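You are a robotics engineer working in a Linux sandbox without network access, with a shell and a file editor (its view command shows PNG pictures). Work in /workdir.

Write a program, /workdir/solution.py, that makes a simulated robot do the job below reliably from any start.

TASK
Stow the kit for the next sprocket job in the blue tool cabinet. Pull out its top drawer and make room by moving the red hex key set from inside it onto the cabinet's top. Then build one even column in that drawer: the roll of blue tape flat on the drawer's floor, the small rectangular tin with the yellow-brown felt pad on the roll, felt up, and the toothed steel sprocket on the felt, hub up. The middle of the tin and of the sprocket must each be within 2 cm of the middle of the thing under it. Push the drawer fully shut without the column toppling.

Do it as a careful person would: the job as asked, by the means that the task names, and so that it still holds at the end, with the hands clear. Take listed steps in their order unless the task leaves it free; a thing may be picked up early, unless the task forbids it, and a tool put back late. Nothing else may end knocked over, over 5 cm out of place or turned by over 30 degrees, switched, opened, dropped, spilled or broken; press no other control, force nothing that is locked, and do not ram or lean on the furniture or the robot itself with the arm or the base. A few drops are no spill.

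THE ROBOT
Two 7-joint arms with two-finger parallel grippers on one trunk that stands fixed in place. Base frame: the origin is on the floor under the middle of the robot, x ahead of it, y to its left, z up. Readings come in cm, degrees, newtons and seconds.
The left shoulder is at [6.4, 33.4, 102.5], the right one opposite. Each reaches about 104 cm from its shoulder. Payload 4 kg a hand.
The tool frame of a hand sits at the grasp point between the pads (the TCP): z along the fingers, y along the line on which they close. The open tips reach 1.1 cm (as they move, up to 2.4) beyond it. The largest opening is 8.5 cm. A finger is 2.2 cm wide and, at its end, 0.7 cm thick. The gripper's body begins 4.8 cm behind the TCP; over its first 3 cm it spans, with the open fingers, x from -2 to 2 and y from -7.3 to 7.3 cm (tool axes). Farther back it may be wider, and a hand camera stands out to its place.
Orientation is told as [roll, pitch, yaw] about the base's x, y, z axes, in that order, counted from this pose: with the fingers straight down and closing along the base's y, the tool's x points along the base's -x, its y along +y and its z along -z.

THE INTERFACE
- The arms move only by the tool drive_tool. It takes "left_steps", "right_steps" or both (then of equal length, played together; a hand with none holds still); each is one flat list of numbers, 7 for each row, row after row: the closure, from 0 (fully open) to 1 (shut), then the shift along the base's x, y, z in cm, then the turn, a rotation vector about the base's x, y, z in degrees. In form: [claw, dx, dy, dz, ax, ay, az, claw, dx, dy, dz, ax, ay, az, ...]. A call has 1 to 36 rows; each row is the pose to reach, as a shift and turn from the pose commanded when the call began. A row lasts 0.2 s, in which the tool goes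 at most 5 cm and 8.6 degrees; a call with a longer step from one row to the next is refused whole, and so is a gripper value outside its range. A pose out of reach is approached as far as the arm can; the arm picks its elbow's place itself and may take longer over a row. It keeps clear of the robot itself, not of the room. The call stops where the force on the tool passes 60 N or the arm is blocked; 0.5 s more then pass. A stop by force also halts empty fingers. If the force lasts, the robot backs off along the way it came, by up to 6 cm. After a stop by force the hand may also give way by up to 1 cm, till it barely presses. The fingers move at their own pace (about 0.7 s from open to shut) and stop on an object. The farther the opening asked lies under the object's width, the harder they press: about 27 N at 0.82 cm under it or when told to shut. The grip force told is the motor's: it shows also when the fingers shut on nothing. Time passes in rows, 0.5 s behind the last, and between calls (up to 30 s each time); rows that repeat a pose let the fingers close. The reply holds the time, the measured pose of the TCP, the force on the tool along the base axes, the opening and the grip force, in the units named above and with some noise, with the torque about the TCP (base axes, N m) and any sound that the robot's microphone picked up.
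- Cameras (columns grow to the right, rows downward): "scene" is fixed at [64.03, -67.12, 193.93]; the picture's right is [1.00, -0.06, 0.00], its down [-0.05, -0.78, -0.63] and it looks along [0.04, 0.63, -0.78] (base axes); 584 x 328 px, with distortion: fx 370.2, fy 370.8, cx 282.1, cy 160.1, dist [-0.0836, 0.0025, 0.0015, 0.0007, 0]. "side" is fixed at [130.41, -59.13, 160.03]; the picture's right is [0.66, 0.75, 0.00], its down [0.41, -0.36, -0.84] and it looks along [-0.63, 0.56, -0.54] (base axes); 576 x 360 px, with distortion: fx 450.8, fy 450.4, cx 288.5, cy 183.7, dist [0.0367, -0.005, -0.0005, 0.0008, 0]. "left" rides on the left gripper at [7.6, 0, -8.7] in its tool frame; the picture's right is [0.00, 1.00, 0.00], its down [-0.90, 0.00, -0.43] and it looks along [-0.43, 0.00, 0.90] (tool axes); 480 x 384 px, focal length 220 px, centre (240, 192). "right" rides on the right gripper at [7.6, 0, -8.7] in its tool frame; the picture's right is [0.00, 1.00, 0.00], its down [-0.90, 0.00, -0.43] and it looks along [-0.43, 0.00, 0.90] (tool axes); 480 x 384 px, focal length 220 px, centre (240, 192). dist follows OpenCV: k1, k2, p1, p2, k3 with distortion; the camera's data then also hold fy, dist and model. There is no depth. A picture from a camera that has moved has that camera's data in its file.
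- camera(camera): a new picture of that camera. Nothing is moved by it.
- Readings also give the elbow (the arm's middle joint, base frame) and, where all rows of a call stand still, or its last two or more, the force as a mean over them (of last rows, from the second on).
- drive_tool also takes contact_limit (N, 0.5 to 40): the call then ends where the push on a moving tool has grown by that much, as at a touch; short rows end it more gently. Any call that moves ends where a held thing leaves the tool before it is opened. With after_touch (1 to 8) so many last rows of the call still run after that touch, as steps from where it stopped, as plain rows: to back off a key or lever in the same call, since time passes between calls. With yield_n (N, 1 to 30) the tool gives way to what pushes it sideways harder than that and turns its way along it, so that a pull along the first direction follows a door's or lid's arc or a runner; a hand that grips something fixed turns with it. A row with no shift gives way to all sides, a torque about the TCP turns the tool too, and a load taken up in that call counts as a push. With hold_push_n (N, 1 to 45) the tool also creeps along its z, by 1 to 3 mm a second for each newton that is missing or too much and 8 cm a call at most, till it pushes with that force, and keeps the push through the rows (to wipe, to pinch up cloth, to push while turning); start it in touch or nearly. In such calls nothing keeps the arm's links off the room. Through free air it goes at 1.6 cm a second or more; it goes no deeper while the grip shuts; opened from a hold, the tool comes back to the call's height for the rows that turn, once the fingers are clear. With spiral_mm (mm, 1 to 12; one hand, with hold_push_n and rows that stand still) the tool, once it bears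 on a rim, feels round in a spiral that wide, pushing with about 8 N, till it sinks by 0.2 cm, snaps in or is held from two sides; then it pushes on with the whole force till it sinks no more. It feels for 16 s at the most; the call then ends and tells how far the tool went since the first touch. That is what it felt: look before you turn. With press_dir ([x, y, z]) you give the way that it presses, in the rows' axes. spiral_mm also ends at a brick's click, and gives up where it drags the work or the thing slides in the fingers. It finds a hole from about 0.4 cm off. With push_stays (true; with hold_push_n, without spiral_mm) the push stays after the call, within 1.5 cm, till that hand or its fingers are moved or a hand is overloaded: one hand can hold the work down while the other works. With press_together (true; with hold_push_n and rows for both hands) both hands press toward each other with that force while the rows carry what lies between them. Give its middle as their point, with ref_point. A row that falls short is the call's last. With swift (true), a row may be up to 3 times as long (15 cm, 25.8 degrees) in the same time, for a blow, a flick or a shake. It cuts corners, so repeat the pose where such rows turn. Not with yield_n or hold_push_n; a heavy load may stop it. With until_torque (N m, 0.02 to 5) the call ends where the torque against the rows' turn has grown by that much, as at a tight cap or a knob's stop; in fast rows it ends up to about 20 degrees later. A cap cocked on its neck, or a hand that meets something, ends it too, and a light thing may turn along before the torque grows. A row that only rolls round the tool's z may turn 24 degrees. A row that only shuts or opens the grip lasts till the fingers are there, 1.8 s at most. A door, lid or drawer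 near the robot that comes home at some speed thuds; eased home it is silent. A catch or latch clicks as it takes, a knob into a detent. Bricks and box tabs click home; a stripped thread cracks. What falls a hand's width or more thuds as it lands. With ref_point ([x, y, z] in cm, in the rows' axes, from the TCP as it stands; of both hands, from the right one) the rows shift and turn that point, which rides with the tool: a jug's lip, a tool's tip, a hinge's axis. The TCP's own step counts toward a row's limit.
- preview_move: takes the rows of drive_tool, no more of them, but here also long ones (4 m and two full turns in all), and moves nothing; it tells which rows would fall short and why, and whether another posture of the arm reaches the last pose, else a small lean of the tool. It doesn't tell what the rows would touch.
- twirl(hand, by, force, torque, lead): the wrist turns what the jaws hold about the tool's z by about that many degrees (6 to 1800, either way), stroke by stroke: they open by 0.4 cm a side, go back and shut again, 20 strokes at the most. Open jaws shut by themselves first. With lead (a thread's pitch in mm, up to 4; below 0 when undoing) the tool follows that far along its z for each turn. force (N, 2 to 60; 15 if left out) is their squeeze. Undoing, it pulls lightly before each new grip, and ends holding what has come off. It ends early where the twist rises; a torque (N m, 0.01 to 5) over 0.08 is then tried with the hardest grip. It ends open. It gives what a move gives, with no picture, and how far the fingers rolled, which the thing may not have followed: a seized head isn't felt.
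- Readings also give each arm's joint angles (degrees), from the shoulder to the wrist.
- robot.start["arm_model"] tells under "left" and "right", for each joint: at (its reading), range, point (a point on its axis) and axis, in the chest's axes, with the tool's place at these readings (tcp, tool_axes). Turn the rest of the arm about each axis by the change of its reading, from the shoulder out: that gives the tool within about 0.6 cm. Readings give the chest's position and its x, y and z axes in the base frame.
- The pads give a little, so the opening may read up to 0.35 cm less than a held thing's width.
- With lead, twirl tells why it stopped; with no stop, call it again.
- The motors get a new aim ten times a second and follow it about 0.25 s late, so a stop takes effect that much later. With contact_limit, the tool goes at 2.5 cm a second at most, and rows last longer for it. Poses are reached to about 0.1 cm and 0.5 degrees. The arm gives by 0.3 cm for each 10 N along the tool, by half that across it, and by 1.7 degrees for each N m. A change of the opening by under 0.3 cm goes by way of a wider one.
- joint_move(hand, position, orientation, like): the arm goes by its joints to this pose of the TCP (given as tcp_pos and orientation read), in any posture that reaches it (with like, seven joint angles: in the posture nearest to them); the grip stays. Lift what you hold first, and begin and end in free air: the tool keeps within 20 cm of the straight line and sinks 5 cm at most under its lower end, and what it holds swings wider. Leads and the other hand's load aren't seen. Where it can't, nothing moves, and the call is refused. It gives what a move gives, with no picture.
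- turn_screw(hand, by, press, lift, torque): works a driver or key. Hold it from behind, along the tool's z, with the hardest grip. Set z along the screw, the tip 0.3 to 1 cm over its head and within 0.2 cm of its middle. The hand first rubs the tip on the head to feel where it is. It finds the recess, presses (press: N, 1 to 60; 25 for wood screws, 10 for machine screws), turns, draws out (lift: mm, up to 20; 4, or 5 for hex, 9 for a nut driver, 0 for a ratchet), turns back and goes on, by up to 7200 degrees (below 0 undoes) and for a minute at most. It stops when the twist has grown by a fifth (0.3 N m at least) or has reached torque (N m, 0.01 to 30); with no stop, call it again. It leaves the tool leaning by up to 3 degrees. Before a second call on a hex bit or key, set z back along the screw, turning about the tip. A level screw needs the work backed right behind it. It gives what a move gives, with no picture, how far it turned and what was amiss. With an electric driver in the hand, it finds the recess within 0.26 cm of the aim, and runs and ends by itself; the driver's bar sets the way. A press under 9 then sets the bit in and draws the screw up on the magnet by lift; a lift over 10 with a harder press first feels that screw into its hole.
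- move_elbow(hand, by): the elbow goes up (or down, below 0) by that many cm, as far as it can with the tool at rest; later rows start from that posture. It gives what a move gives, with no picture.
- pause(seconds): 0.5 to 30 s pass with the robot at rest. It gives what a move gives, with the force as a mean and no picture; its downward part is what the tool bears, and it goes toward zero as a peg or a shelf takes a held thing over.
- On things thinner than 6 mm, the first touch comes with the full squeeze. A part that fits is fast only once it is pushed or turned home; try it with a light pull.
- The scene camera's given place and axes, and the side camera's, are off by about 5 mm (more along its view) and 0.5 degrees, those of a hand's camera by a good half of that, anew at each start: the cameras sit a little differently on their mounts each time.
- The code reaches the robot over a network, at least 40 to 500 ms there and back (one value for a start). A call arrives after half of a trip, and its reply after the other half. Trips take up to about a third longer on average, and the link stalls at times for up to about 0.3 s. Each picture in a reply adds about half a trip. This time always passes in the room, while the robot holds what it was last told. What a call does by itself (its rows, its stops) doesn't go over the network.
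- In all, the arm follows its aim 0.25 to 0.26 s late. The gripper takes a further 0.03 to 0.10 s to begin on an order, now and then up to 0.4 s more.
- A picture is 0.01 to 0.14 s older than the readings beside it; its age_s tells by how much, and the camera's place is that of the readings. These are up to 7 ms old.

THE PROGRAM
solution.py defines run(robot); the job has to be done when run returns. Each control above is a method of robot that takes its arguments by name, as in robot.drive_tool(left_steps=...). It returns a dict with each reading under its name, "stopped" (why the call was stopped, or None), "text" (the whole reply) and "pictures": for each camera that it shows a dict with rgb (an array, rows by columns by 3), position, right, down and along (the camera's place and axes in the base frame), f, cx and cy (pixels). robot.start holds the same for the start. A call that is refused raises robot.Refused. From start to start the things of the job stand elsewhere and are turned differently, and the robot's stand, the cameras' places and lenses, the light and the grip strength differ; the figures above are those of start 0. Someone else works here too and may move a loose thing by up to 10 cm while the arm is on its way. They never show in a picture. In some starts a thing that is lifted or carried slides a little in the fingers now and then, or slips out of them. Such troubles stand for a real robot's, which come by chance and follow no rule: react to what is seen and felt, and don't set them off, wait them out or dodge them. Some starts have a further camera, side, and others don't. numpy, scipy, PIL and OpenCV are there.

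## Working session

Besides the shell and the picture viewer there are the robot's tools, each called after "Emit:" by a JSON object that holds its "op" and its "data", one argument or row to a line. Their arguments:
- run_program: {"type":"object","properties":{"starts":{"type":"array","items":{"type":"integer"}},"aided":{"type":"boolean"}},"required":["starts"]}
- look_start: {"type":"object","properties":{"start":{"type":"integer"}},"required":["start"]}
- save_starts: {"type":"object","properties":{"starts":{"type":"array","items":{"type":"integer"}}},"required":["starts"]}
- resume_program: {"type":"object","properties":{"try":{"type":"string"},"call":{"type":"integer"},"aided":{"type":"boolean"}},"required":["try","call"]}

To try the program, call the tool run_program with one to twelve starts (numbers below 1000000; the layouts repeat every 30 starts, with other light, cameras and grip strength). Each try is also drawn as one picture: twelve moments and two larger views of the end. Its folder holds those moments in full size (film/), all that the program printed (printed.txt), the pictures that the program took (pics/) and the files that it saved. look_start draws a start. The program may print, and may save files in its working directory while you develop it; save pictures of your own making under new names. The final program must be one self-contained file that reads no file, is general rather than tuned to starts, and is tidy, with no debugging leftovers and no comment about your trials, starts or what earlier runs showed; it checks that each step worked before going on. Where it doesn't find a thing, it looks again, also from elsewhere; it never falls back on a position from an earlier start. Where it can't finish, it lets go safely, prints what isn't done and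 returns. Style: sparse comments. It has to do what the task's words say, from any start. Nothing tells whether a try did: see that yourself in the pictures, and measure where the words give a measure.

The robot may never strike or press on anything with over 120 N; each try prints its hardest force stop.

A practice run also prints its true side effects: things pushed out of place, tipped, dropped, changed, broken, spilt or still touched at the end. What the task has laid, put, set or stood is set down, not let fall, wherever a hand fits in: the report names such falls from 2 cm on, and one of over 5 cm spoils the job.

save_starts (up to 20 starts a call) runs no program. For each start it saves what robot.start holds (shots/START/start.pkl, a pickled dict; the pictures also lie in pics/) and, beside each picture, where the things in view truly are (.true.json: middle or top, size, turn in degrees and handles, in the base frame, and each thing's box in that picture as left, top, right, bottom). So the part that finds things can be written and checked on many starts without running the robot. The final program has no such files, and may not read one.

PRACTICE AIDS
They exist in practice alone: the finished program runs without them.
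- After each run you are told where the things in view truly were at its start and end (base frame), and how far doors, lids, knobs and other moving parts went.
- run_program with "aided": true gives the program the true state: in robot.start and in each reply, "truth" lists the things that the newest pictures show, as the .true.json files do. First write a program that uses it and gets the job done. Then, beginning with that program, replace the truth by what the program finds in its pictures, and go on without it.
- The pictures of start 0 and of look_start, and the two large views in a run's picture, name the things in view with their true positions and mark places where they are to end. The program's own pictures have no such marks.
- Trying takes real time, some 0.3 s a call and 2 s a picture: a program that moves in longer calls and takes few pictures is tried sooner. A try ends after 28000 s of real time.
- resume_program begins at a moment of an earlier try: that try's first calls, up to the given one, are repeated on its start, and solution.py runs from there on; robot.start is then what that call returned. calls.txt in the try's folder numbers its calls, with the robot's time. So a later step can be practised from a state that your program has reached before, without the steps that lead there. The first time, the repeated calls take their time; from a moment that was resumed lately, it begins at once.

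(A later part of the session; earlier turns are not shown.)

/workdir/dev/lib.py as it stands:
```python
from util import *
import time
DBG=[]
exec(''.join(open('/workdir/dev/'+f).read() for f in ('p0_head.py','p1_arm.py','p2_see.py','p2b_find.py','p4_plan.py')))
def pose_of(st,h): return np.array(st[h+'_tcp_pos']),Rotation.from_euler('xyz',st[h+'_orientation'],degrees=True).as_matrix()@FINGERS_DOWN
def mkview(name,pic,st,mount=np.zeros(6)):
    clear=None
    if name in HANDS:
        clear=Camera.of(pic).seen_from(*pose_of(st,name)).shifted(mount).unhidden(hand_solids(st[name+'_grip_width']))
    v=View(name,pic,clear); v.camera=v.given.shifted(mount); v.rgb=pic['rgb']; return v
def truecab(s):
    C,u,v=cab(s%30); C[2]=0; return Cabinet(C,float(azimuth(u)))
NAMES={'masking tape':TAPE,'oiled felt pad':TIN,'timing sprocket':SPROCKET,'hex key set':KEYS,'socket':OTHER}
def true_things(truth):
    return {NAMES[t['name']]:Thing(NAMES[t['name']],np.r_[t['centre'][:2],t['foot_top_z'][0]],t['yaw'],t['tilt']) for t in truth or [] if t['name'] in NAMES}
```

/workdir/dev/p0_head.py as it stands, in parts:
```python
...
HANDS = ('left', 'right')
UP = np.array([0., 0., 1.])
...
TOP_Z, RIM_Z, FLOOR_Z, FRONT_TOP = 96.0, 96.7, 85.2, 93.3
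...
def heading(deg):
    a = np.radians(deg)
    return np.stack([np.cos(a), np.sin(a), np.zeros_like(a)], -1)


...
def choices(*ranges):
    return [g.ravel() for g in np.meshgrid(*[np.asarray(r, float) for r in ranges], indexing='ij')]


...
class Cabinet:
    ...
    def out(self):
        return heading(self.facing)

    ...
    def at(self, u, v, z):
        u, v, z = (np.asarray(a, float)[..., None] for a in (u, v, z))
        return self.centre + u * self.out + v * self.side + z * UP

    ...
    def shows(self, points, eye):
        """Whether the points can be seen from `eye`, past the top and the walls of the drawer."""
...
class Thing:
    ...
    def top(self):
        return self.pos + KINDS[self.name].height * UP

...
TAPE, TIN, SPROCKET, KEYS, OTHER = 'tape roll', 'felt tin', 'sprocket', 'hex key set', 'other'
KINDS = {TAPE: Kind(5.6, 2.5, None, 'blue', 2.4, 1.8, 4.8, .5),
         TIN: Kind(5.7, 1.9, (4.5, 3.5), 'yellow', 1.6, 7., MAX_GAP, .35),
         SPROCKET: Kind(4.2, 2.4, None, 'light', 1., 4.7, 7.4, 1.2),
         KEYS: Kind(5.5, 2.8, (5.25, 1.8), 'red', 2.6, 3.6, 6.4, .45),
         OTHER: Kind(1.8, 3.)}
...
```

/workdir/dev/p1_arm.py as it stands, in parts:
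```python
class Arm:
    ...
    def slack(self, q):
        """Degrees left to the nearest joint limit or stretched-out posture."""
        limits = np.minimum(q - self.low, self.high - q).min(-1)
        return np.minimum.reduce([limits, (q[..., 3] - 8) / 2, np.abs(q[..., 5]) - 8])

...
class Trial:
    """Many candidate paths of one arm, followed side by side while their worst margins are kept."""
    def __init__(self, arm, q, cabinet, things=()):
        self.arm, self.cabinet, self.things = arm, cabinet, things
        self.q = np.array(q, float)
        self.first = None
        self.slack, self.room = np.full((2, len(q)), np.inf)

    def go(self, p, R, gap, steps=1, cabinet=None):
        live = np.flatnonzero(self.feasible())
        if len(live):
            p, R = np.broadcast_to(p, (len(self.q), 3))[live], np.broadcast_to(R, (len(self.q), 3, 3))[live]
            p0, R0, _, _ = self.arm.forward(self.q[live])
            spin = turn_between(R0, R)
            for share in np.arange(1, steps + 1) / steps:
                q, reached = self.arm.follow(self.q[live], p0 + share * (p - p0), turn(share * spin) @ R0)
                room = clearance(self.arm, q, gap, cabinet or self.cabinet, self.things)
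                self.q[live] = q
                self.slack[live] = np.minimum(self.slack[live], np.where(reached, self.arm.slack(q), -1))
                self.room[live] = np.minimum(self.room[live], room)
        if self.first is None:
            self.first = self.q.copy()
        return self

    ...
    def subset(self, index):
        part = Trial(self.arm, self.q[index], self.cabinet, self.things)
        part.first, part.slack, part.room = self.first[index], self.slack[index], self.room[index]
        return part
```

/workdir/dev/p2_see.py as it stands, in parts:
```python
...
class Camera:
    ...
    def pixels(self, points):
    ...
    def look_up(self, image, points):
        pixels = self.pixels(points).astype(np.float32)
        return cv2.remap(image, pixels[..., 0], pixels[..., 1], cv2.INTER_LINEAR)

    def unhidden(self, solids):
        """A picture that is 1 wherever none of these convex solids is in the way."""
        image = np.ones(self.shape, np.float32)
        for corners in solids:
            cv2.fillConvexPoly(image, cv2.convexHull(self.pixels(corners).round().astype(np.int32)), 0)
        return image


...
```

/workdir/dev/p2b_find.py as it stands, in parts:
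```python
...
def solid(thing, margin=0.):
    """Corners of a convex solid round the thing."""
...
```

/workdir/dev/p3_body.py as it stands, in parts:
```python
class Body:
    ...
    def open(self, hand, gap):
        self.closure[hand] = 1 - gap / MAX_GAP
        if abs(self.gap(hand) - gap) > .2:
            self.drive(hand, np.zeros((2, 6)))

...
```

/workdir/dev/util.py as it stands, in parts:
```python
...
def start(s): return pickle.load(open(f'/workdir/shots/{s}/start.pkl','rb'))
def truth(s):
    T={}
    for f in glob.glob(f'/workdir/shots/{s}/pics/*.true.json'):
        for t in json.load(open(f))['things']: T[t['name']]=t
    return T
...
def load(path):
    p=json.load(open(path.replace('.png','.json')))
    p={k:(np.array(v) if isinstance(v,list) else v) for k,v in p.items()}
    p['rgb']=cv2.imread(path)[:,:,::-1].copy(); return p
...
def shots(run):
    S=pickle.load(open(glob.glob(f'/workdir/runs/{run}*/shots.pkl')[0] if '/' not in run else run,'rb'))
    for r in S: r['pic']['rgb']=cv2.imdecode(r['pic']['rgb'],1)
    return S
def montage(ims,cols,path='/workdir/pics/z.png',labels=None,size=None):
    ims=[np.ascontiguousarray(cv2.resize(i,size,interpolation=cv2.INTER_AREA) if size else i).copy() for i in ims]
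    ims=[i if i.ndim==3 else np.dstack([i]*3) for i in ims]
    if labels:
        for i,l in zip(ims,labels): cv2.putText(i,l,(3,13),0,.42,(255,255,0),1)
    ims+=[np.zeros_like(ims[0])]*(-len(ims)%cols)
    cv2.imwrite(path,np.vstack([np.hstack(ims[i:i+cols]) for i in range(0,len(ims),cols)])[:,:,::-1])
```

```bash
            del self.scene.things[name]
            body.open(hand, KINDS[name].gap)
            self.withdraw(hand)
        for hand in self.active:
            if body.closure[hand] == 1:
                body.open(hand, FRONT_GAP)
            self.rise(hand)


STEPS = {'open': 'pull out the top drawer', 'keys out': 'move the hex key set onto the top',
         'column': 'build the column', 'shut': 'shut the drawer'}


def run(robot):
    job = Job(robot)
    try:
        job.run()
    except (Trouble, robot.Refused) as trouble:
        print(f'Stopped: {trouble}.')
        print('Not done:', '; '.join(text for step, text in STEPS.items() if step not in job.done))
    try:
        if job.scene:
            job.let_go()
            for hand in HANDS:
                job.park(hand)
    except (Trouble, robot.Refused) as trouble:
        print(f'The hands may not be clear: {trouble}.')
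E
python3 - <<'E'
import re
s=open('/workdir/dev/p0_head.py').read()
s=s.replace("LIP_U, LIP_Z, HANDLE_TOP, HANDLE_HALF = 26.35, 91.75, 93.0, 29.2","LIP_U, LIP_Z, LIP_HEIGHT, HANDLE_HALF = 26.35, 91.75, 2.4, 29.2")
s=s.replace("90.4, HANDLE_TOP)","LIP_Z - LIP_HEIGHT / 2, FRONT_TOP - .3)")
open('/workdir/dev/p0_head.py','w').write(s)
s=open('/workdir/dev/p2_see.py').read()
s=s.replace('"""The cabinet, from the blue rim round its grey top, and how plainly that shows."""','"""The cabinet, from the blue rim round its grey top; its front is the long side toward the robot."""').replace("    return best\n","    return best[1]\n")
s=s.replace("return cabinet, mounts, np.sum(np.abs(misses(x)) < 1.5), len(misses(x))","return cabinet, mounts, np.sum(np.abs(misses(x)) < 1.5)").replace("and the share of its edge points that agree","and how many edge points agree")
open('/workdir/dev/p2_see.py','w').write(s)
s=open('/workdir/dev/p2b_find.py').read()
s=s.replace('''    def peak(self, fit):''','''    def slant(self):
        return np.hypot(*self.eye[:2]) / max(self.eye[2], .1)

    def peak(self, fit):''')
s=s.replace('''

def solid(''','''

PLAIN_MATCH = .42


def solid(''',1)
open('/workdir/dev/p2b_find.py','w').write(s)
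s=open('/workdir/dev/p5_scene.py').read()
s=s.replace("        self.others = [thing for thing in self.others]\n","")
open('/workdir/dev/p5_scene.py','w').write(s)
s=open('/workdir/dev/p3_body.py').read()
a=s.index('    def picture(')
s=s[:a]+'''    def picture(self, camera):
        reply = self.robot.camera(camera=camera)
        SHOT(self, camera, reply)
        return reply['pictures'][camera]
'''
s=s.replace("            print('REFUSED', refusal)","            SAY('REFUSED', refusal)")
open('/workdir/dev/p3_body.py','w').write(s)
E
cat >> dbg.py <<'E'
np.set_printoptions(precision=2,suppress=True,linewidth=200)
def SHOT(body, cam, reply):
    pic=reply['pictures'][cam]
    rec=dict(cam=cam,pic=dict(pic),truth=reply.get('truth'),state={k:v for k,v in body.state.items() if k not in('pictures','text','truth','arm_model')})
    rec['pic']['rgb']=cv2.imencode('.png',pic['rgb'])[1]
    SHOTS.append(rec)
    pickle.dump(rec,open('shots.pkl','ab'))
def NOTE(job,*more):
    import copy
    c=job.cabinet; T=true_things(SHOTS[-1]['truth']); o=f'LOOK {len(SHOTS)-1} '
    if more: SAY('CAB',c,more,job.mounts)
    for t in (*job.scene.things.values(),*job.scene.others):
        o+=f'| {t.name[:4]} {c.local(t.pos).round(1)} y{wrap(t.yaw-c.facing,180):.0f} m{t.match:.2f} s{t.seen:.2f} '
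        if t.name in T: o+=f'E{np.linalg.norm(T[t.name].pos-t.pos):.1f} '+(f'TILT{T[t.name].match} ' if T[t.name].match>3 else '')
    SAY(o)
    pickle.dump(dict(note=len(SHOTS)-1,cab=vars(c),mounts=job.mounts,hold=job.hold,things=[vars(t) for t in (*job.scene.things.values(),*job.scene.others)]),open('shots.pkl','ab'))
E
cat > build.sh <<'E'
#!/bin/bash
cd /workdir/dev
P="p0_head.py p1_arm.py p2_see.py p2b_find.py p3_body.py p4_plan.py p5_scene.py p6_job.py"
if [ "$1" = final ]; then cat $P | grep -vE '^\s*(SAY|NOTE|LOG|SHOT)\(' > ../solution.py; else cat $P dbg.py > ../solution.py; fi
python3 -c "import ast;ast.parse(open('/workdir/solution.py').read())"; wc -l ../solution.py
E
chmod +x build.sh; ./build.sh; python3 -m pyflakes ../solution.py 2>&1 | head
```

```text
1478 ../solution.py
python3.13: No module named pyflakes
```

Emit:
{"op": "run_program", "data": {
  "starts": [34],
  "aided": true
}}

```text
start 34: the program crashed; ended at 182 s after 56 calls; force stops 0; side effects: hex key set is still touched; picture: runs/007_start34/film.png
truly, at the start (base frame, cm): top tool cabinet drawer middle [53.1, -17.8, 87.2], slid to 0.0 (shut 0.0, open 37.5); tool cabinet top top [60.1, -24.7, 96.0], turned -135.0 degrees; masking tape middle [56.8, -35.7, 97.2], turned -156.0 degrees; oiled felt pad middle [38.6, -33.2, 96.9], turned 140.0 degrees; timing sprocket middle [69.2, -23.5, 97.2], turned -147.0 degrees; socket middle [47.3, -51.7, 97.4], turned -135.0 degrees; second tool cabinet drawer middle [53.1, -17.8, 77.9], slid to 0.0 (shut 0.0, open 37.5)
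truly, at the end (base frame, cm): top tool cabinet drawer middle [29.8, 5.5, 87.2], slid to 32.93 (shut 0.0, open 37.5); hex key set middle [32.3, 0.8, 101.7], turned 51.0 degrees; tool cabinet top top [60.1, -24.7, 96.0], turned -135.0 degrees; masking tape middle [56.8, -35.7, 97.2], turned -156.0 degrees; top tool cabinet drawer inside top [36.2, -0.8, 85.2], turned -135.0 degrees; oiled felt pad middle [38.6, -33.2, 96.9], turned 140.0 degrees; timing sprocket middle [69.2, -23.5, 97.2], turned -147.0 degrees; second tool cabinet drawer middle [53.1, -17.8, 77.9], slid to 0.0 (shut 0.0, open 37.5); third tool cabinet drawer middle [53.1, -17.8, 68.5], slid to 0.0 (shut 0.0, open 37.5)
truly, parts that move: top tool cabinet drawer slides from 0 (shut) to 375 (open) mm: 0 at the start, 0 to 329.3 on the way, 329.3 at the end; second tool cabinet drawer slides from 0 (shut) to 375 (open) mm: 0 at the start, 0 to 0 on the way, 0 at the end; third tool cabinet drawer slides from 0 (shut) to 375 (open) mm: 0 at the start, 0 to 0 on the way, 0 at the end; fourth tool cabinet drawer slides from 0 (shut) to 375 (open) mm: 0 at the start, 0 to 0 on the way, 0 at the end
Traceback (most recent call last):
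  File "solution.py", line 1440, in run
    job.run()
    ~~~~~~~^^
  File "solution.py", line 1058, in run
    self.arrange()
    ~~~~~~~~~~~~^^
  File "solution.py", line 1256, in arrange
    self.shift(*move)
    ~~~~~~~~~~^^^^^^^
  File "solution.py", line 1278, in shift
    self.put(plan.hand, name, to_column)
    ~~~~~~~~^^^^^^^^^^^^^^^^^^^^^^^^^^^^
  File "solution.py", line 1378, in put
    plan = plan_set_down(hand, trial, self.held(), p, R, targets)
  File "solution.py", line 881, in plan_set_down
    _, goal, p, R, merit = set_downs(trial, thing, p[None], R[None], targets)
                           ~~~~~~~~~^^^^^^^^^^^^^^^^^^^^^^^^^^^^^^^^^^^^^^^^^
  File "solution.py", line 853, in set_downs
    trial = trial.subset(hold).go(p + (CARRY_Z - goal[:, 2:]) * UP, R, gap, 4)
            ~~~~~~~~~~~~^^^^^^
  File "solution.py", line 334, in subset
    part.first, part.slack, part.room = self.first[index], self.slack[index], self.room[index]
                                        ~~~~~~~~~~^^^^^^^
TypeError: 'NoneType' object is not subscriptable
```

```bash
cd /workdir/dev && python3 - <<'E'
s=open('p1_arm.py').read()
s=s.replace("        self.first = None\n","        self.first, self.started = self.q.copy(), False\n")
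s=s.replace("""        if self.first is None:
            self.first = self.q.copy()
""","""        if not self.started:
            self.first, self.started = self.q.copy(), True
""")
s=s.replace("""        part = Trial(self.arm, self.q[index], self.cabinet, self.things)
        part.first, part.slack, part.room = self.first[index], self.slack[index], self.room[index]
""","""        part = Trial(self.arm, self.q[index], self.cabinet, self.things)
        part.slack, part.room = self.slack[index], self.room[index]
""")
open('p1_arm.py','w').write(s)
E
./build.sh; grep -v '^  drive\|^  swing' ../runs/007_start34/log.txt | cut -c1-330; grep STOP ../runs/007_start34/log.txt | cut -c1-250
```

```text
1478 ../solution.py
CAB Cabinet(centre=array([ 60.18, -24.9 ,   0.  ]), facing=np.float64(134.93859360711355), pulled=0.0) (np.int64(547),) {'left': array([ 0.21, -0.18,  0.18, -0.01, -0.23, -0.07]), 'right': array([-0.  , -0.05,  0.1 ,  0.28, -0.07,  0.32]), 'scene': array([-0.31, -0.48, -0.51,  0.22, -0.22,  0.15]), 'side': array([ 0.14,  0.04,  
LOOK 2 | tape [-5.3 10.  96. ] y45 m0.82 s1.00 E0.0 | spro [-5.5 -7.4 96. ] y45 m1.05 s0.97 E0.1 | felt [ 9.3 21.2 96. ] y5 m0.93 s1.00 E0.1 | othe [-9.8 27.5 96. ] y45 m0.21 s0.00 
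LOOK 3 | tape [-5.3 10.  96. ] y45 m0.82 s1.00 E0.0 | spro [-5.5 -7.4 96. ] y45 m1.05 s0.97 E0.1 | felt [ 9.3 21.2 96. ] y5 m0.93 s1.00 E0.1 | hex  [29.7 -1.9 85.2] y-84 m0.81 s1.00 E0.3 | othe [-9.8 27.5 96. ] y45 m0.21 s0.00 
MOVE ('hex key set', False)
DRAG Plan(hand='right', posture=array([41.25, 20.51,  0.04, 74.84, -0.01, 84.64, 78.77]), p=array([40.54, -2.53, 90.38]), R=array([[-0.5 ,  0.87, -0.  ],
       [ 0.87,  0.5 ,  0.  ],
       [ 0.  ,  0.  , -1.  ]]), merit=np.float64(2.0), target=array([32.08,  0.55, 90.38]), shown=None)
LOOK 4 | tape [-5.3 10.  96. ] y45 m0.82 s1.00 E0.0 | spro [-5.5 -7.4 96. ] y45 m1.05 s0.97 E0.1 | felt [ 9.3 21.2 96. ] y5 m0.93 s1.00 E0.1 | hex  [29.8 -2.1 85.2] y-83 m0.75 s1.00 E0.1 | othe [-9.8 27.5 96. ] y45 m0.21 s0.00 
LOOK 5 | tape [-5.3 10.  96. ] y45 m0.82 s1.00 E0.0 | spro [-5.5 -7.4 96. ] y45 m1.05 s0.97 E0.1 | felt [ 9.3 21.2 96. ] y5 m0.93 s1.00 E0.1 | hex  [38.   1.6 85.2] y-83 m0.56 s1.00 E0.0 | othe [-9.8 27.5 96. ] y45 m0.21 s0.00 
MOVE ('hex key set', False)
TAKE right 1.91 tilt 0.0
LOOK 6 | tape [-5.3 10.  96. ] y45 m0.82 s1.00 E0.0 | spro [-5.5 -7.4 96. ] y45 m1.05 s0.97 E0.1 | felt [ 9.3 21.2 96. ] y5 m0.93 s1.00 E0.1 | hex  [38.   1.3 85.2] y-84 m0.57 s1.00 E0.3 | othe [-9.8 27.5 96. ] y45 m0.21 s0.00 
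LOOK 7 | tape [-5.3 10.  96. ] y45 m0.82 s1.00 E0.0 | spro [-5.5 -7.4 96. ] y45 m1.05 s0.97 E0.1 | felt [ 9.3 21.2 96. ] y5 m0.93 s1.00 E0.1 | hex  [38.   1.3 85.2] y-84 m0.79 s1.00 E0.3 | othe [-9.8 27.5 96. ] y45 m0.21 s0.00 
  drive r t152.7 p[40.63, -2.32, 90.37] o[0.1, 0.0, -59.9] F[-0.1, 0.4, 1.6] w0.04 g35.7 q[41, 29, -1, 96, 1, 55, 78] STOP stopped in row 14 (right hand): the force on the tool changed by as much as was asked; the commanded pose now lies on the row's
```

Emit:
{"op": "run_program", "data": {
  "starts": [39,59,32],
  "aided": true
}}

```text
start 39: the program ran to its end; ended at 425 s after 156 calls; force stops 0; side effects: none; picture: runs/008_start39/film.png
truly, at the start (base frame, cm): top tool cabinet drawer middle [70.1, 10.0, 87.2], slid to 0.0 (shut 0.0, open 37.5); tool cabinet top top [80.0, 10.0, 96.0], turned -90.0 degrees; masking tape middle [90.8, -6.0, 97.2], turned -1.0 degrees; oiled felt pad middle [71.4, -13.3, 96.9], turned -155.0 degrees; timing sprocket middle [77.7, 20.3, 97.2], turned -147.0 degrees
truly, at the end (base frame, cm): top tool cabinet drawer middle [70.1, 10.0, 87.2], slid to -0.0 (shut 0.0, open 37.5); hex key set middle [68.2, 10.8, 97.4], turned -30.0 degrees; tool cabinet top top [80.0, 10.0, 96.0], turned -90.0 degrees; masking tape middle [75.3, 0.1, 86.5], turned 77.0 degrees; oiled felt pad middle [75.4, 0.2, 88.7], turned -155.0 degrees; timing sprocket middle [75.4, 0.2, 90.8], turned -147.0 degrees
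truly, parts that move: top tool cabinet drawer slides from 0 (shut) to 375 (open) mm: 0 at the start, 0 to 360.4 on the way, -0 at the end; second tool cabinet drawer slides from 0 (shut) to 375 (open) mm: 0 at the start, 0 to 0 on the way, 0 at the end

start 59: the program ran to its end; ended at 392 s after 144 calls; force stops 0; side effects: none; picture: runs/008_start59/film.png
truly, at the start (base frame, cm): top tool cabinet drawer middle [60.1, 25.0, 87.2], slid to 0.0 (shut 0.0, open 37.5); tool cabinet top top [70.0, 25.0, 96.0], turned -90.0 degrees; masking tape middle [54.1, 0.6, 97.2], turned 168.0 degrees; oiled felt pad middle [80.6, 23.9, 96.9], turned 13.0 degrees; timing sprocket middle [69.0, 39.7, 97.2], turned -151.0 degrees; socket middle [85.1, 3.0, 97.4], turned -90.0 degrees
truly, at the end (base frame, cm): top tool cabinet drawer middle [60.1, 25.0, 87.2], slid to -0.0 (shut 0.0, open 37.5); hex key set middle [57.9, 22.3, 97.4], turned 133.0 degrees; tool cabinet top top [70.0, 25.0, 96.0], turned -90.0 degrees; masking tape middle [63.1, 10.8, 86.5], turned 168.0 degrees; oiled felt pad middle [63.1, 11.0, 88.7], turned 34.0 degrees; timing sprocket middle [63.1, 11.0, 90.8], turned -150.0 degrees
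truly, parts that move: top tool cabinet drawer slides from 0 (shut) to 375 (open) mm: 0 at the start, 0 to 313.8 on the way, -0 at the end; second tool cabinet drawer slides from 0 (shut) to 375 (open) mm: 0 at the start, 0 to 0 on the way, 0 at the end; third tool cabinet drawer slides from 0 (shut) to 375 (open) mm: 0 at the start, 0 to 0 on the way, 0 at the end; fourth tool cabinet drawer slides from 0 (shut) to 375 (open) mm: 0 at the start, 0 to 0 on the way, 0 at the end

start 32: the program ran to its end; ended at 343 s after 134 calls; force stops 0; side effects: none; picture: runs/008_start32/film.png
truly, at the start (base frame, cm): top tool cabinet drawer middle [63.7, -21.3, 87.2], slid to 0.0 (shut 0.0, open 37.5); tool cabinet top top [70.7, -28.3, 96.0], turned -135.0 degrees; masking tape middle [59.8, -35.1, 97.2], turned 43.0 degrees; oiled felt pad middle [63.0, -21.1, 96.9], turned 117.0 degrees; timing sprocket middle [67.6, -8.5, 97.2], turned 21.0 degrees; socket middle [57.8, -46.4, 97.4], turned -135.0 degrees
truly, at the end (base frame, cm): top tool cabinet drawer middle [63.7, -21.3, 87.2], slid to -0.0 (shut 0.0, open 37.5); hex key set middle [45.9, -36.1, 97.4], turned 54.0 degrees; tool cabinet top top [70.7, -28.3, 96.0], turned -135.0 degrees; masking tape middle [64.7, -27.9, 86.5], turned 42.0 degrees; oiled felt pad middle [64.6, -27.8, 88.7], turned 117.0 degrees; timing sprocket middle [64.6, -27.9, 90.8], turned 22.0 degrees
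truly, parts that move: top tool cabinet drawer slides from 0 (shut) to 375 (open) mm: 0 at the start, 0 to 359.8 on the way, -0 at the end; second tool cabinet drawer slides from 0 (shut) to 375 (open) mm: 0 at the start, 0 to 0 on the way, 0 at the end; third tool cabinet drawer slides from 0 (shut) to 375 (open) mm: 0 at the start, 0 to 0 on the way, 0 at the end; fourth tool cabinet drawer slides from 0 (shut) to 375 (open) mm: 0 at the start, 0 to 0 on the way, 0 at the end
Stopped: the right hand did not arrive (out of reach).
Not done: shut the drawer
```

```bash
cd /workdir/dev && cat > lg.py <<'E'
import sys,re,glob
# compact view of a run's log
for pat in sys.argv[1:]:
  for f in sorted(glob.glob(f'/workdir/runs/{pat}/log.txt')):
    print('==',f.split('/')[-2]); out=[]; prev={}
    for l in open(f):
        l=l.rstrip()
        if l.startswith('LOOK'):
            parts=l.split('| '); new={}; o=''
            for p in parts[1:]:
                k=p[:4]; k+=str(sum(x.startswith(k) for x in new)) if k=='othe' else ''
                pos=[float(x) for x in re.search(r'\[(.*?)\]',p).group(1).split()]; new[k]=pos
                e=re.search(r'E([\d.]+)',p); m=float(re.search(r' m(-?[\d.]+)',p).group(1)); held=pos[2] not in (96,85.2,87.7,89.6)
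                if k not in prev and not held: o+=f' +{k}{pos}m{m}'
                elif k in prev and pos[2]==prev[k][2] and not held and max(abs(a-b) for a,b in zip(pos,prev[k]))>1 and not(pos[2]<90 and abs(pos[1]-prev[k][1])<.2): o+=f' ~{k}{prev[k]}>{pos}'
                if e and float(e.group(1))>.55 and m>0: o+=f' {k}:E{e.group(1)}'
                if 'TILT' in p: o+=f' {k}:'+re.search(r'TILT\S+',p).group(0)
                if 0<m<.5 and k[:4]!='othe' and p!=prev.get('txt'+k): o+=f' {k}:m{m}'
                new['txt'+k]=p
            o+=''.join(f' -{k}' for k in prev if k not in new and k[:3]!='txt'); prev=new
            if o: out.append(f'L{parts[0][5:].strip()}{o};')
        elif l.startswith('  '):
            if 'STOP' in l and 'as much as was asked' not in l: out.append('\n   '+l[:60]+l[l.index('STOP'):][:170]+'\n')
            elif 'heard' in l: out.append('<'+re.search(r'heard.*',l).group(0)[:25]+'>')
        elif l.startswith('MOVE'): out.append('\n '+l[5:])
        elif l.startswith('DRAG'): out.append('DRAG')
        elif l.startswith(('CAB','       ')): pass
        elif l.startswith('SET'): out.append('SET'+('' if 'True' in l else '!NO')+re.sub(r'.*\s(\S+?)\s*\]',r' \1',l))
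        else: out.append(l[:150])
    print(' '.join(out))
E
python3 lg.py '008*'; tail -8 ../runs/008_start32/log.txt | cut -c1-260
```

```text
== 008_start32
L2 +tape[2.9, 12.5, 96.0]m0.82 +felt[10.6, 0.5, 96.0]m0.95 +spro[16.2, -11.8, 96.0]m1.47 +othe0[-3.2, 21.5, 96.0]m0.32 othe0:E0.6; L3 +hex [43.8, -1.5, 85.2]m0.64; 
 ('hex key set', False) TAKE right 1.87 tilt 0.0 L6 othe0:E1.0; L7 ~othe0[-3.0, 21.2, 96.0]>[-0.5, 20.7, 96.0] othe0:E3.4; SET -0.01 L8 othe0:E3.4 +othe1[-3.5, 22.0, 96.0]m0.37; 
 ('tape roll', True) TAKE right 1.87 tilt 0.0 L9 othe0:E3.4; L10 othe0:E3.4; SET 0.09 
 ('felt tin', True) TAKE right 1.78 tilt 0.0 L14 othe0:E3.4; L15 othe0:E3.4; L16 othe0:E3.4; SET 0. 
 ('sprocket', True) TAKE right 1.47 tilt 15.0 L19 othe0:E3.4; L20 othe0:E3.4; SET 0.1 <heard: click> shut False 0.08218909440425942
== 008_start39
L2 +tape[-10.5, 16.0, 96.0]m0.52 +felt[8.6, 23.3, 96.0]m0.95 +spro[2.4, -10.4, 96.0]m0.68 +othe0[-7.2, 22.7, 96.0]m0.13 othe0:E3.7 +othe1[-10.0, 25.0, 96.0]m0.25; L3 +hex [25.2, 1.8, 85.2]m0.8; 
 ('hex key set', False) DRAG L5 -hex ; L6 +hex [37.4, -2.5, 85.2]m0.66; 
 ('hex key set', False) TAKE left 1.52 tilt 15.0 L9 othe0:E3.7; L10 othe0:E3.7; SET 0.08 L11 othe0:E3.7 +othe2[9.0, 0.3, 96.0]m0.39 othe2:E31.3 +othe3[15.2, -3.5, 96.0]m0.26 othe3:E38.2 +othe4[11.3, -2.5, 96.0]m0.26 othe4:E34.9 +othe5[14.0, 0.0, 96.0]m0.25 othe5:E34.8 -hex ; L15 ~othe0[-7.2, 22.7, 96.0]>[9.2, 0.0, 96.0] othe0:E31.7 ~othe1[-10.0, 25.0, 96.0]>[15.0, -3.7, 96.0] othe1:E38.2 ~othe2[9.0, 0.3, 96.0]>[11.5, -2.7, 96.0] othe2:E35.2 ~othe3[15.2, -3.5, 96.0]>[14.3, -0.2, 96.0] othe3:E35.1 ~othe4[11.3, -2.5, 96.0]>[-10.0, 25.2, 96.0] ~othe5[14.0, 0.0, 96.0]>[-7.5, 22.7, 96.0] othe5:E3.5; L16 +hex [12.0, -0.9, 96.0]m0.79 ~othe0[9.2, 0.0, 96.0]>[-10.2, 25.2, 96.0] ~othe1[15.0, -3.7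, 96.0]>[-7.5, 23.0, 96.0] othe1:E3.3 -othe2 -othe3 -othe4 -othe5; 
 ('tape roll', True) TAKE right 0.62 tilt 45.0 L17 othe1:E3.3; L18 othe1:E3.3; L19 othe1:E3.3; SET 0.15 
 ('felt tin', True) TAKE right 1.48 tilt 15.0 L22 ~othe0[-10.2, 25.2, 96.0]>[-7.8, 24.7, 96.0] othe0:E2.3 -othe1; L23 othe0:E2.3; SET -0.01 
 ('sprocket', True) TAKE left 1.35 tilt 25.0 L27 othe0:E2.3; L28 othe0:E2.3; L30 spro:m0.42; SET 0.03 <heard: click> shut True 0.008322586056528884
== 008_start59
L1 +tape[15.9, 24.4, 96.0]m0.79 +felt[-10.6, 0.9, 96.0]m0.93 +spro[1.1, -14.8, 96.0]m0.78 +othe0[-15.0, 21.5, 96.0]m0.28 +othe1[-11.7, 20.0, 96.0]m0.19 othe1:E3.8; L2 +hex [24.8, -2.5, 85.2]m0.87; 
 ('hex key set', False) DRAG L4 ~hex [24.9, -2.7, 85.2]>[36.7, 1.6, 85.2]; 
 ('hex key set', False) TAKE left 1.82 tilt 0.0 L7 othe1:E3.8; L8 hex :E0.6 othe1:E3.8; SET 0.04 L9 othe1:E3.8; 
 ('tape roll', True) TAKE left 1.88 tilt 0.0 L10 othe1:E3.8; L11 othe1:E3.8; SET -0.01 
 ('felt tin', True) TAKE left 1.1 tilt 25.0 L15 othe0:E1.0 -othe1; L16 othe0:E1.0; SET 0.04 
 ('sprocket', True) TAKE left 1.54 tilt 15.0 L20 othe0:E1.0; L21 othe0:E1.0; SET 0.06 <heard: click> shut True 0.10421084582807325
  drive r t313.8 p[26.38, 16.03, 92.6] o[0.2, 0.1, -45.0] F[-3.0, 2.7, -0.2] w1.96 g0.2 q[65, 36, -3, 79, 2, 65, 66] 
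  drive r t321.1 p[37.71, 4.69, 92.6] o[0.2, 0.1, -45.0] F[-1.6, 3.4, 0.0] w2.02 g0.1 q[48, 31, -2, 88, 1, 61, 84] 
  drive r t328.4 p[49.07, -6.66, 92.6] o[0.1, 0.1, -45.0] F[-2.2, 2.5, 0.3] w2.02 g0.3 q[31, 32, 0, 85, 0, 62, 104] 
  drive r t333.1 p[51.26, -8.83, 92.59] o[-0.1, 0.6, -44.7] F[-15.0, 12.2, 2.8] w2.03 g1.1 q[27, 34, -1, 83, 0, 64, 108]  heard: click
shut False 0.08218909440425942
  drive r t334.4 p[50.61, -8.19, 92.67] o[0.1, -0.1, -45.0] F[0.0, 0.3, -0.7] w2.0 g0.0 q[28, 33, -1, 84, 1, 63, 106] 
  drive r t337.0 p[50.58, -8.2, 107.91] o[0.1, 0.0, -45.0] F[0.6, -0.2, -0.7] w2.0 g0.0 q[29, 28, 0, 64, 0, 88, 106] 
  swing r t343.2 p[8.6, -62.88, 118.99] o[0.0, 9.9, 95.1] F[-0.4, -0.4, 0.4] w2.0 g0.0 q[-81, -9, 4, 89, 1, 90, 0] 
```

```bash
cd /workdir/dev && sed -i "s/'p4_plan.py')/'p4_plan.py','p5_scene.py')/" lib.py && cat >> lib.py <<'E'
def stream(run):
    f=open(glob.glob(f'/workdir/runs/{run}/shots.pkl')[0],'rb'); S=[]; N={}
    while True:
        try: r=pickle.load(f)
        except EOFError: break
        if 'note' in r: N[r['note']]=r
        else: r['pic']['rgb']=cv2.imdecode(r['pic']['rgb'],1); S.append(r)
    first=N[min(N)] if N else None
    for i,r in enumerate(S):
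        n=N.get(i,first); r['note']=n
        if n:
            r['cab']=Cabinet(**n['cab']); r['things']=[Thing(**t) for t in n['things']]
            r['view']=lambda r=r,n=n: mkview(r['cam'],r['pic'],r['state'],n['mounts'].get(r['cam'],np.zeros(6)))
    return S
def show(items,cols=4,layers=None):
    ims=[];lab=[]
    for run,idx in items:
        S=stream(run)
        for i in idx:
            r=S[i]; v=r['view'](); im=v.rgb.copy()
            for t in r['things']: cv2.polylines(im,[cv2.convexHull(v.camera.pixels(solid(t)).round().astype(np.int32))],True,(0,255,0),1)
            ims.append(im); lab.append(f'{run} {i}')
            if layers: ims.append((np.dstack([v.red,v.yellow,v.blue])*255).astype(np.uint8)); lab.append('')
    montage(ims,cols,labels=lab)
E
python3 -c "
from lib import *
show([('008_start39',[0,1,11,12]),('007_start34',[5,6])],4,True)"
```

```text
(no output)
```

View /workdir/pics/z.png

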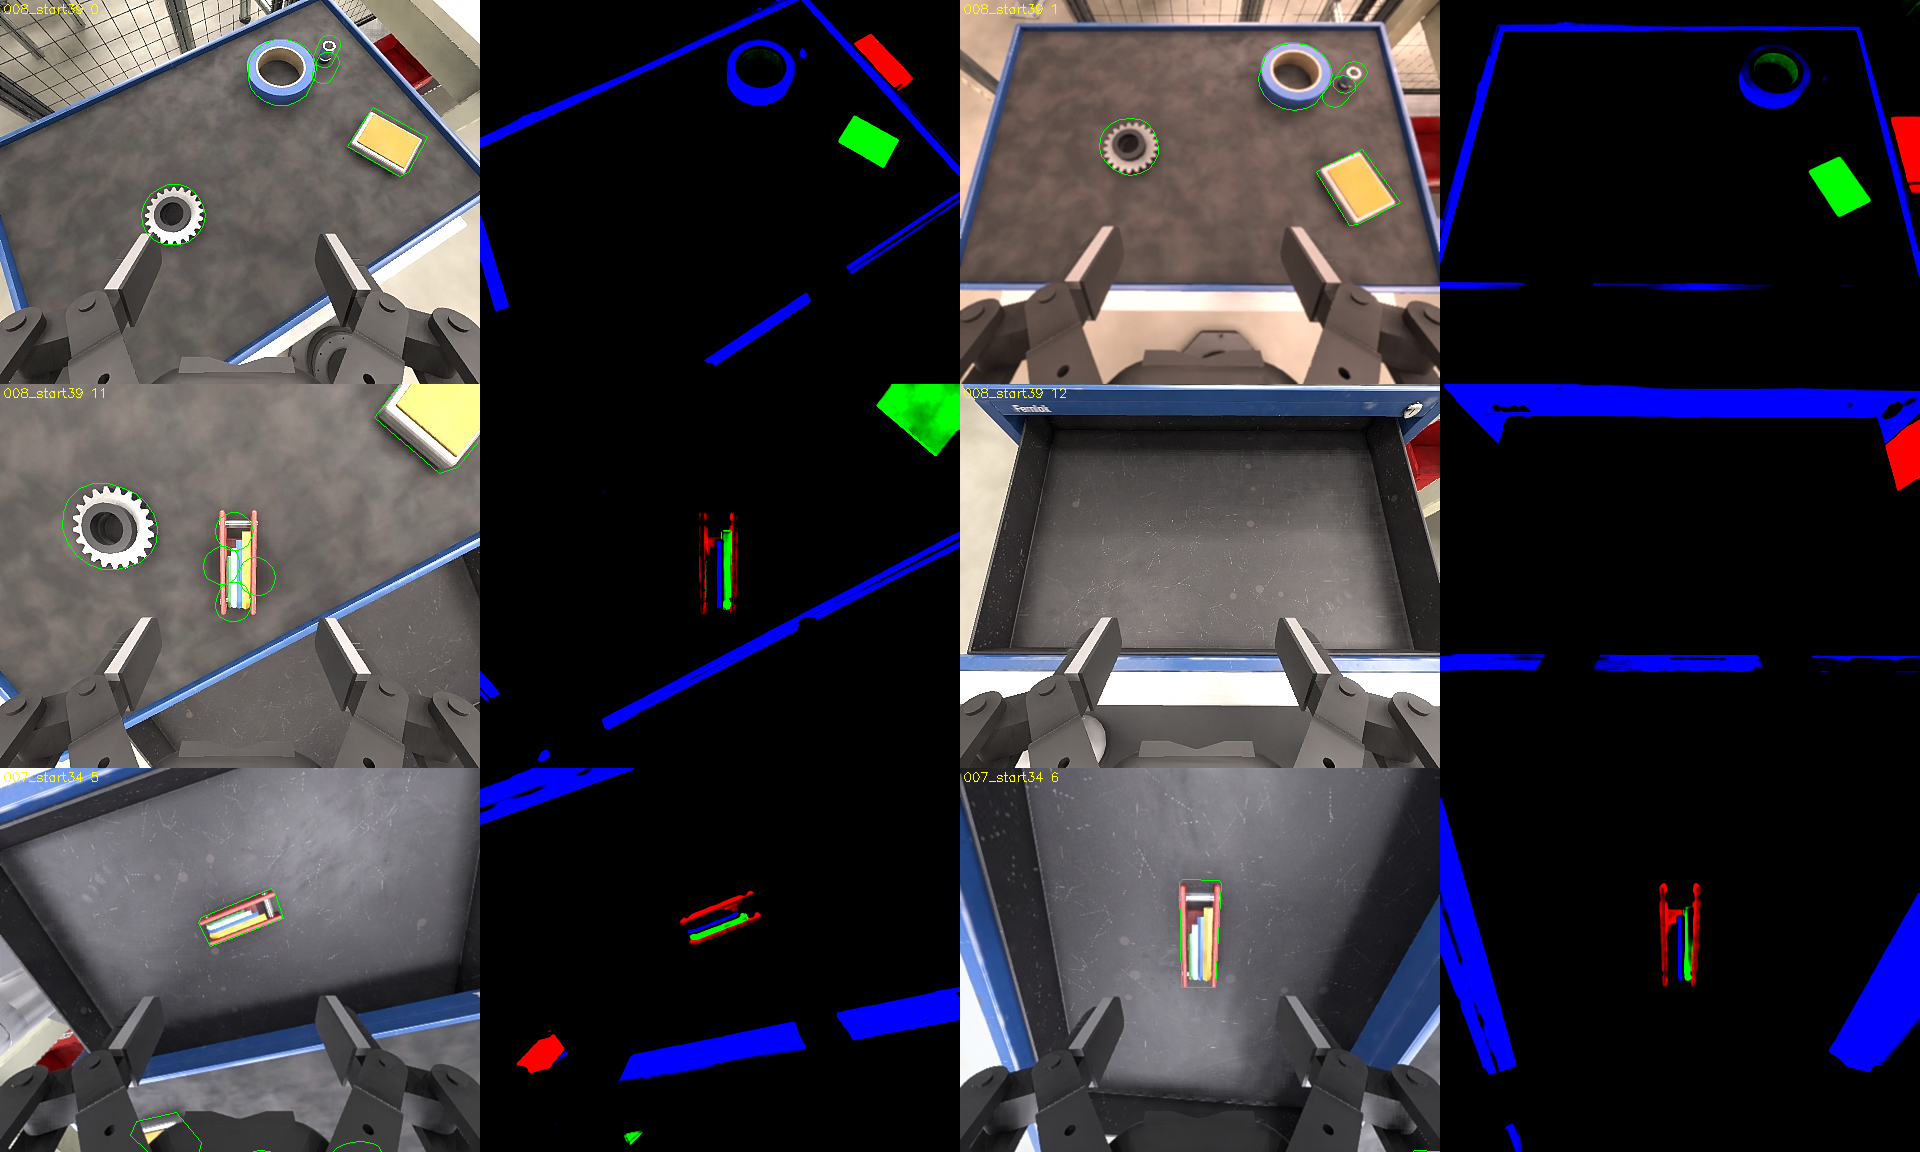

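```bash
cd /workdir/dev && cat > t11.py <<'E'
from lib import *
def balance(rgb):
    rgb=cv2.GaussianBlur(rgb.astype(np.float32),(0,0),.6)
    px=rgb[::3,::3].reshape(-1,3)+5; m=px.mean(1,keepdims=True); ch=px/m
    grey=(np.abs(ch-1).max(1)<.22)&(m[:,0]>25)&(m[:,0]<140)
    cast=np.median(ch[grey],0); 
    return np.minimum(rgb/cast,255/cast.max()),cast
items=[]
for run,s,m in pickle.load(open('mounts.pkl','rb')):
    T=truecab(s); T.pulled=32
    for r in shots(run):
        if r['cam'] in HANDS and r['tag'].split()[0] in('hover','near','after'): items.append((mkview(r['cam'],r['pic'],r['state'],m[r['cam']]),true_things(r['truth']),T,s))
for run in ('007_start34','008_start39','008_start59','008_start32'):
    for r in stream(run): items.append((r['view'](),true_things(r['truth']),r['cab'],run))
for s in range(30):
    d=start(s)
    for c in HANDS: items.append((mkview(c,d['pictures'][c],d),true_things(truth(s).values()),truecab(s),s))
res={k:[] for k in(TAPE,TIN,KEYS,'bg','card')}; casts=[]
for v,TT,c,s in items:
    im,cast=balance(v.rgb); casts.append(cast); r,g,b=cv2.split(im)
    F=np.dstack([(b-r)/(b+r+20),(g-b)/(g+b+20),(r-g)/(r+g+20)])
    for n,t in TT.items():
        if n not in res: continue
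        cov=[x for x in TT.values() if x is not t and x.top[2]>t.top[2]+.5]
        if n==TAPE: P=4.85*heading(np.arange(0,360,10.))
        elif n==TIN: a,b_=choices(np.linspace(-3,3,6),np.linspace(-2,2,6)); P=np.outer(a,heading(t.yaw))+np.outer(b_,heading(t.yaw+90))
        else: a,b_=choices(np.linspace(-4,4,18),(-1.5,1.5)); P=np.outer(a,heading(t.yaw))+np.outer(b_,heading(t.yaw+90))
        P=(P+t.pos+KINDS[n].face*UP)[None]; ok=(v.camera.look_up(v.clear*v.camera.unhidden([solid(x,.3) for x in cov]),P)>.99)&c.shows(P,v.camera.position)
        if ok.sum()>15: res[n].append(np.median(v.camera.look_up(F,P)[ok],0))
    P=c.at(*choices(np.arange(-19,19,.5),np.arange(-30,30,.5)),TOP_Z)[None]; ok=v.camera.look_up(v.clear*v.camera.unhidden([solid(x,1.5) for x in TT.values()]),P)>.99
    if ok.sum()>500: res['bg'].append(np.percentile(v.camera.look_up(F,P)[ok],95,axis=0))
print(np.percentile(casts,[0,5,50,95,100],axis=0).T)
for k,x in res.items():
    if x: print(k,len(x)); print(np.percentile(x,[0,2,10,50,90,98,100],axis=0).T.round(2))
E
python3 t11.py
```

```text
[[0.96 0.96 1.04 1.14 1.15]
 [0.96 0.96 0.99 1.01 1.03]
 [0.89 0.9  0.97 1.04 1.06]]
tape roll 78
[[ 0.17  0.19  0.23  0.34  0.37  0.41  0.45]
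 [-0.26 -0.25 -0.23 -0.21 -0.14 -0.08 -0.07]
 [-0.21 -0.18 -0.16 -0.14 -0.1  -0.08 -0.07]]
felt tin 76
[[-0.4  -0.4  -0.39 -0.38 -0.32 -0.23 -0.21]
 [ 0.21  0.22  0.28  0.3   0.31  0.31  0.31]
 [-0.   -0.    0.05  0.1   0.1   0.1   0.11]]
hex key set 62
[[-0.37 -0.36 -0.33 -0.3  -0.24 -0.18 -0.16]
 [ 0.01  0.01  0.02  0.02  0.03  0.09  0.18]
 [ 0.15  0.16  0.2   0.28  0.3   0.32  0.33]]
bg 143
[[-0.    0.    0.    0.01  0.02  0.03  0.03]
 [-0.01 -0.01  0.    0.01  0.01  0.02  0.02]
 [ 0.01  0.01  0.01  0.01  0.01  0.02  0.02]]
```

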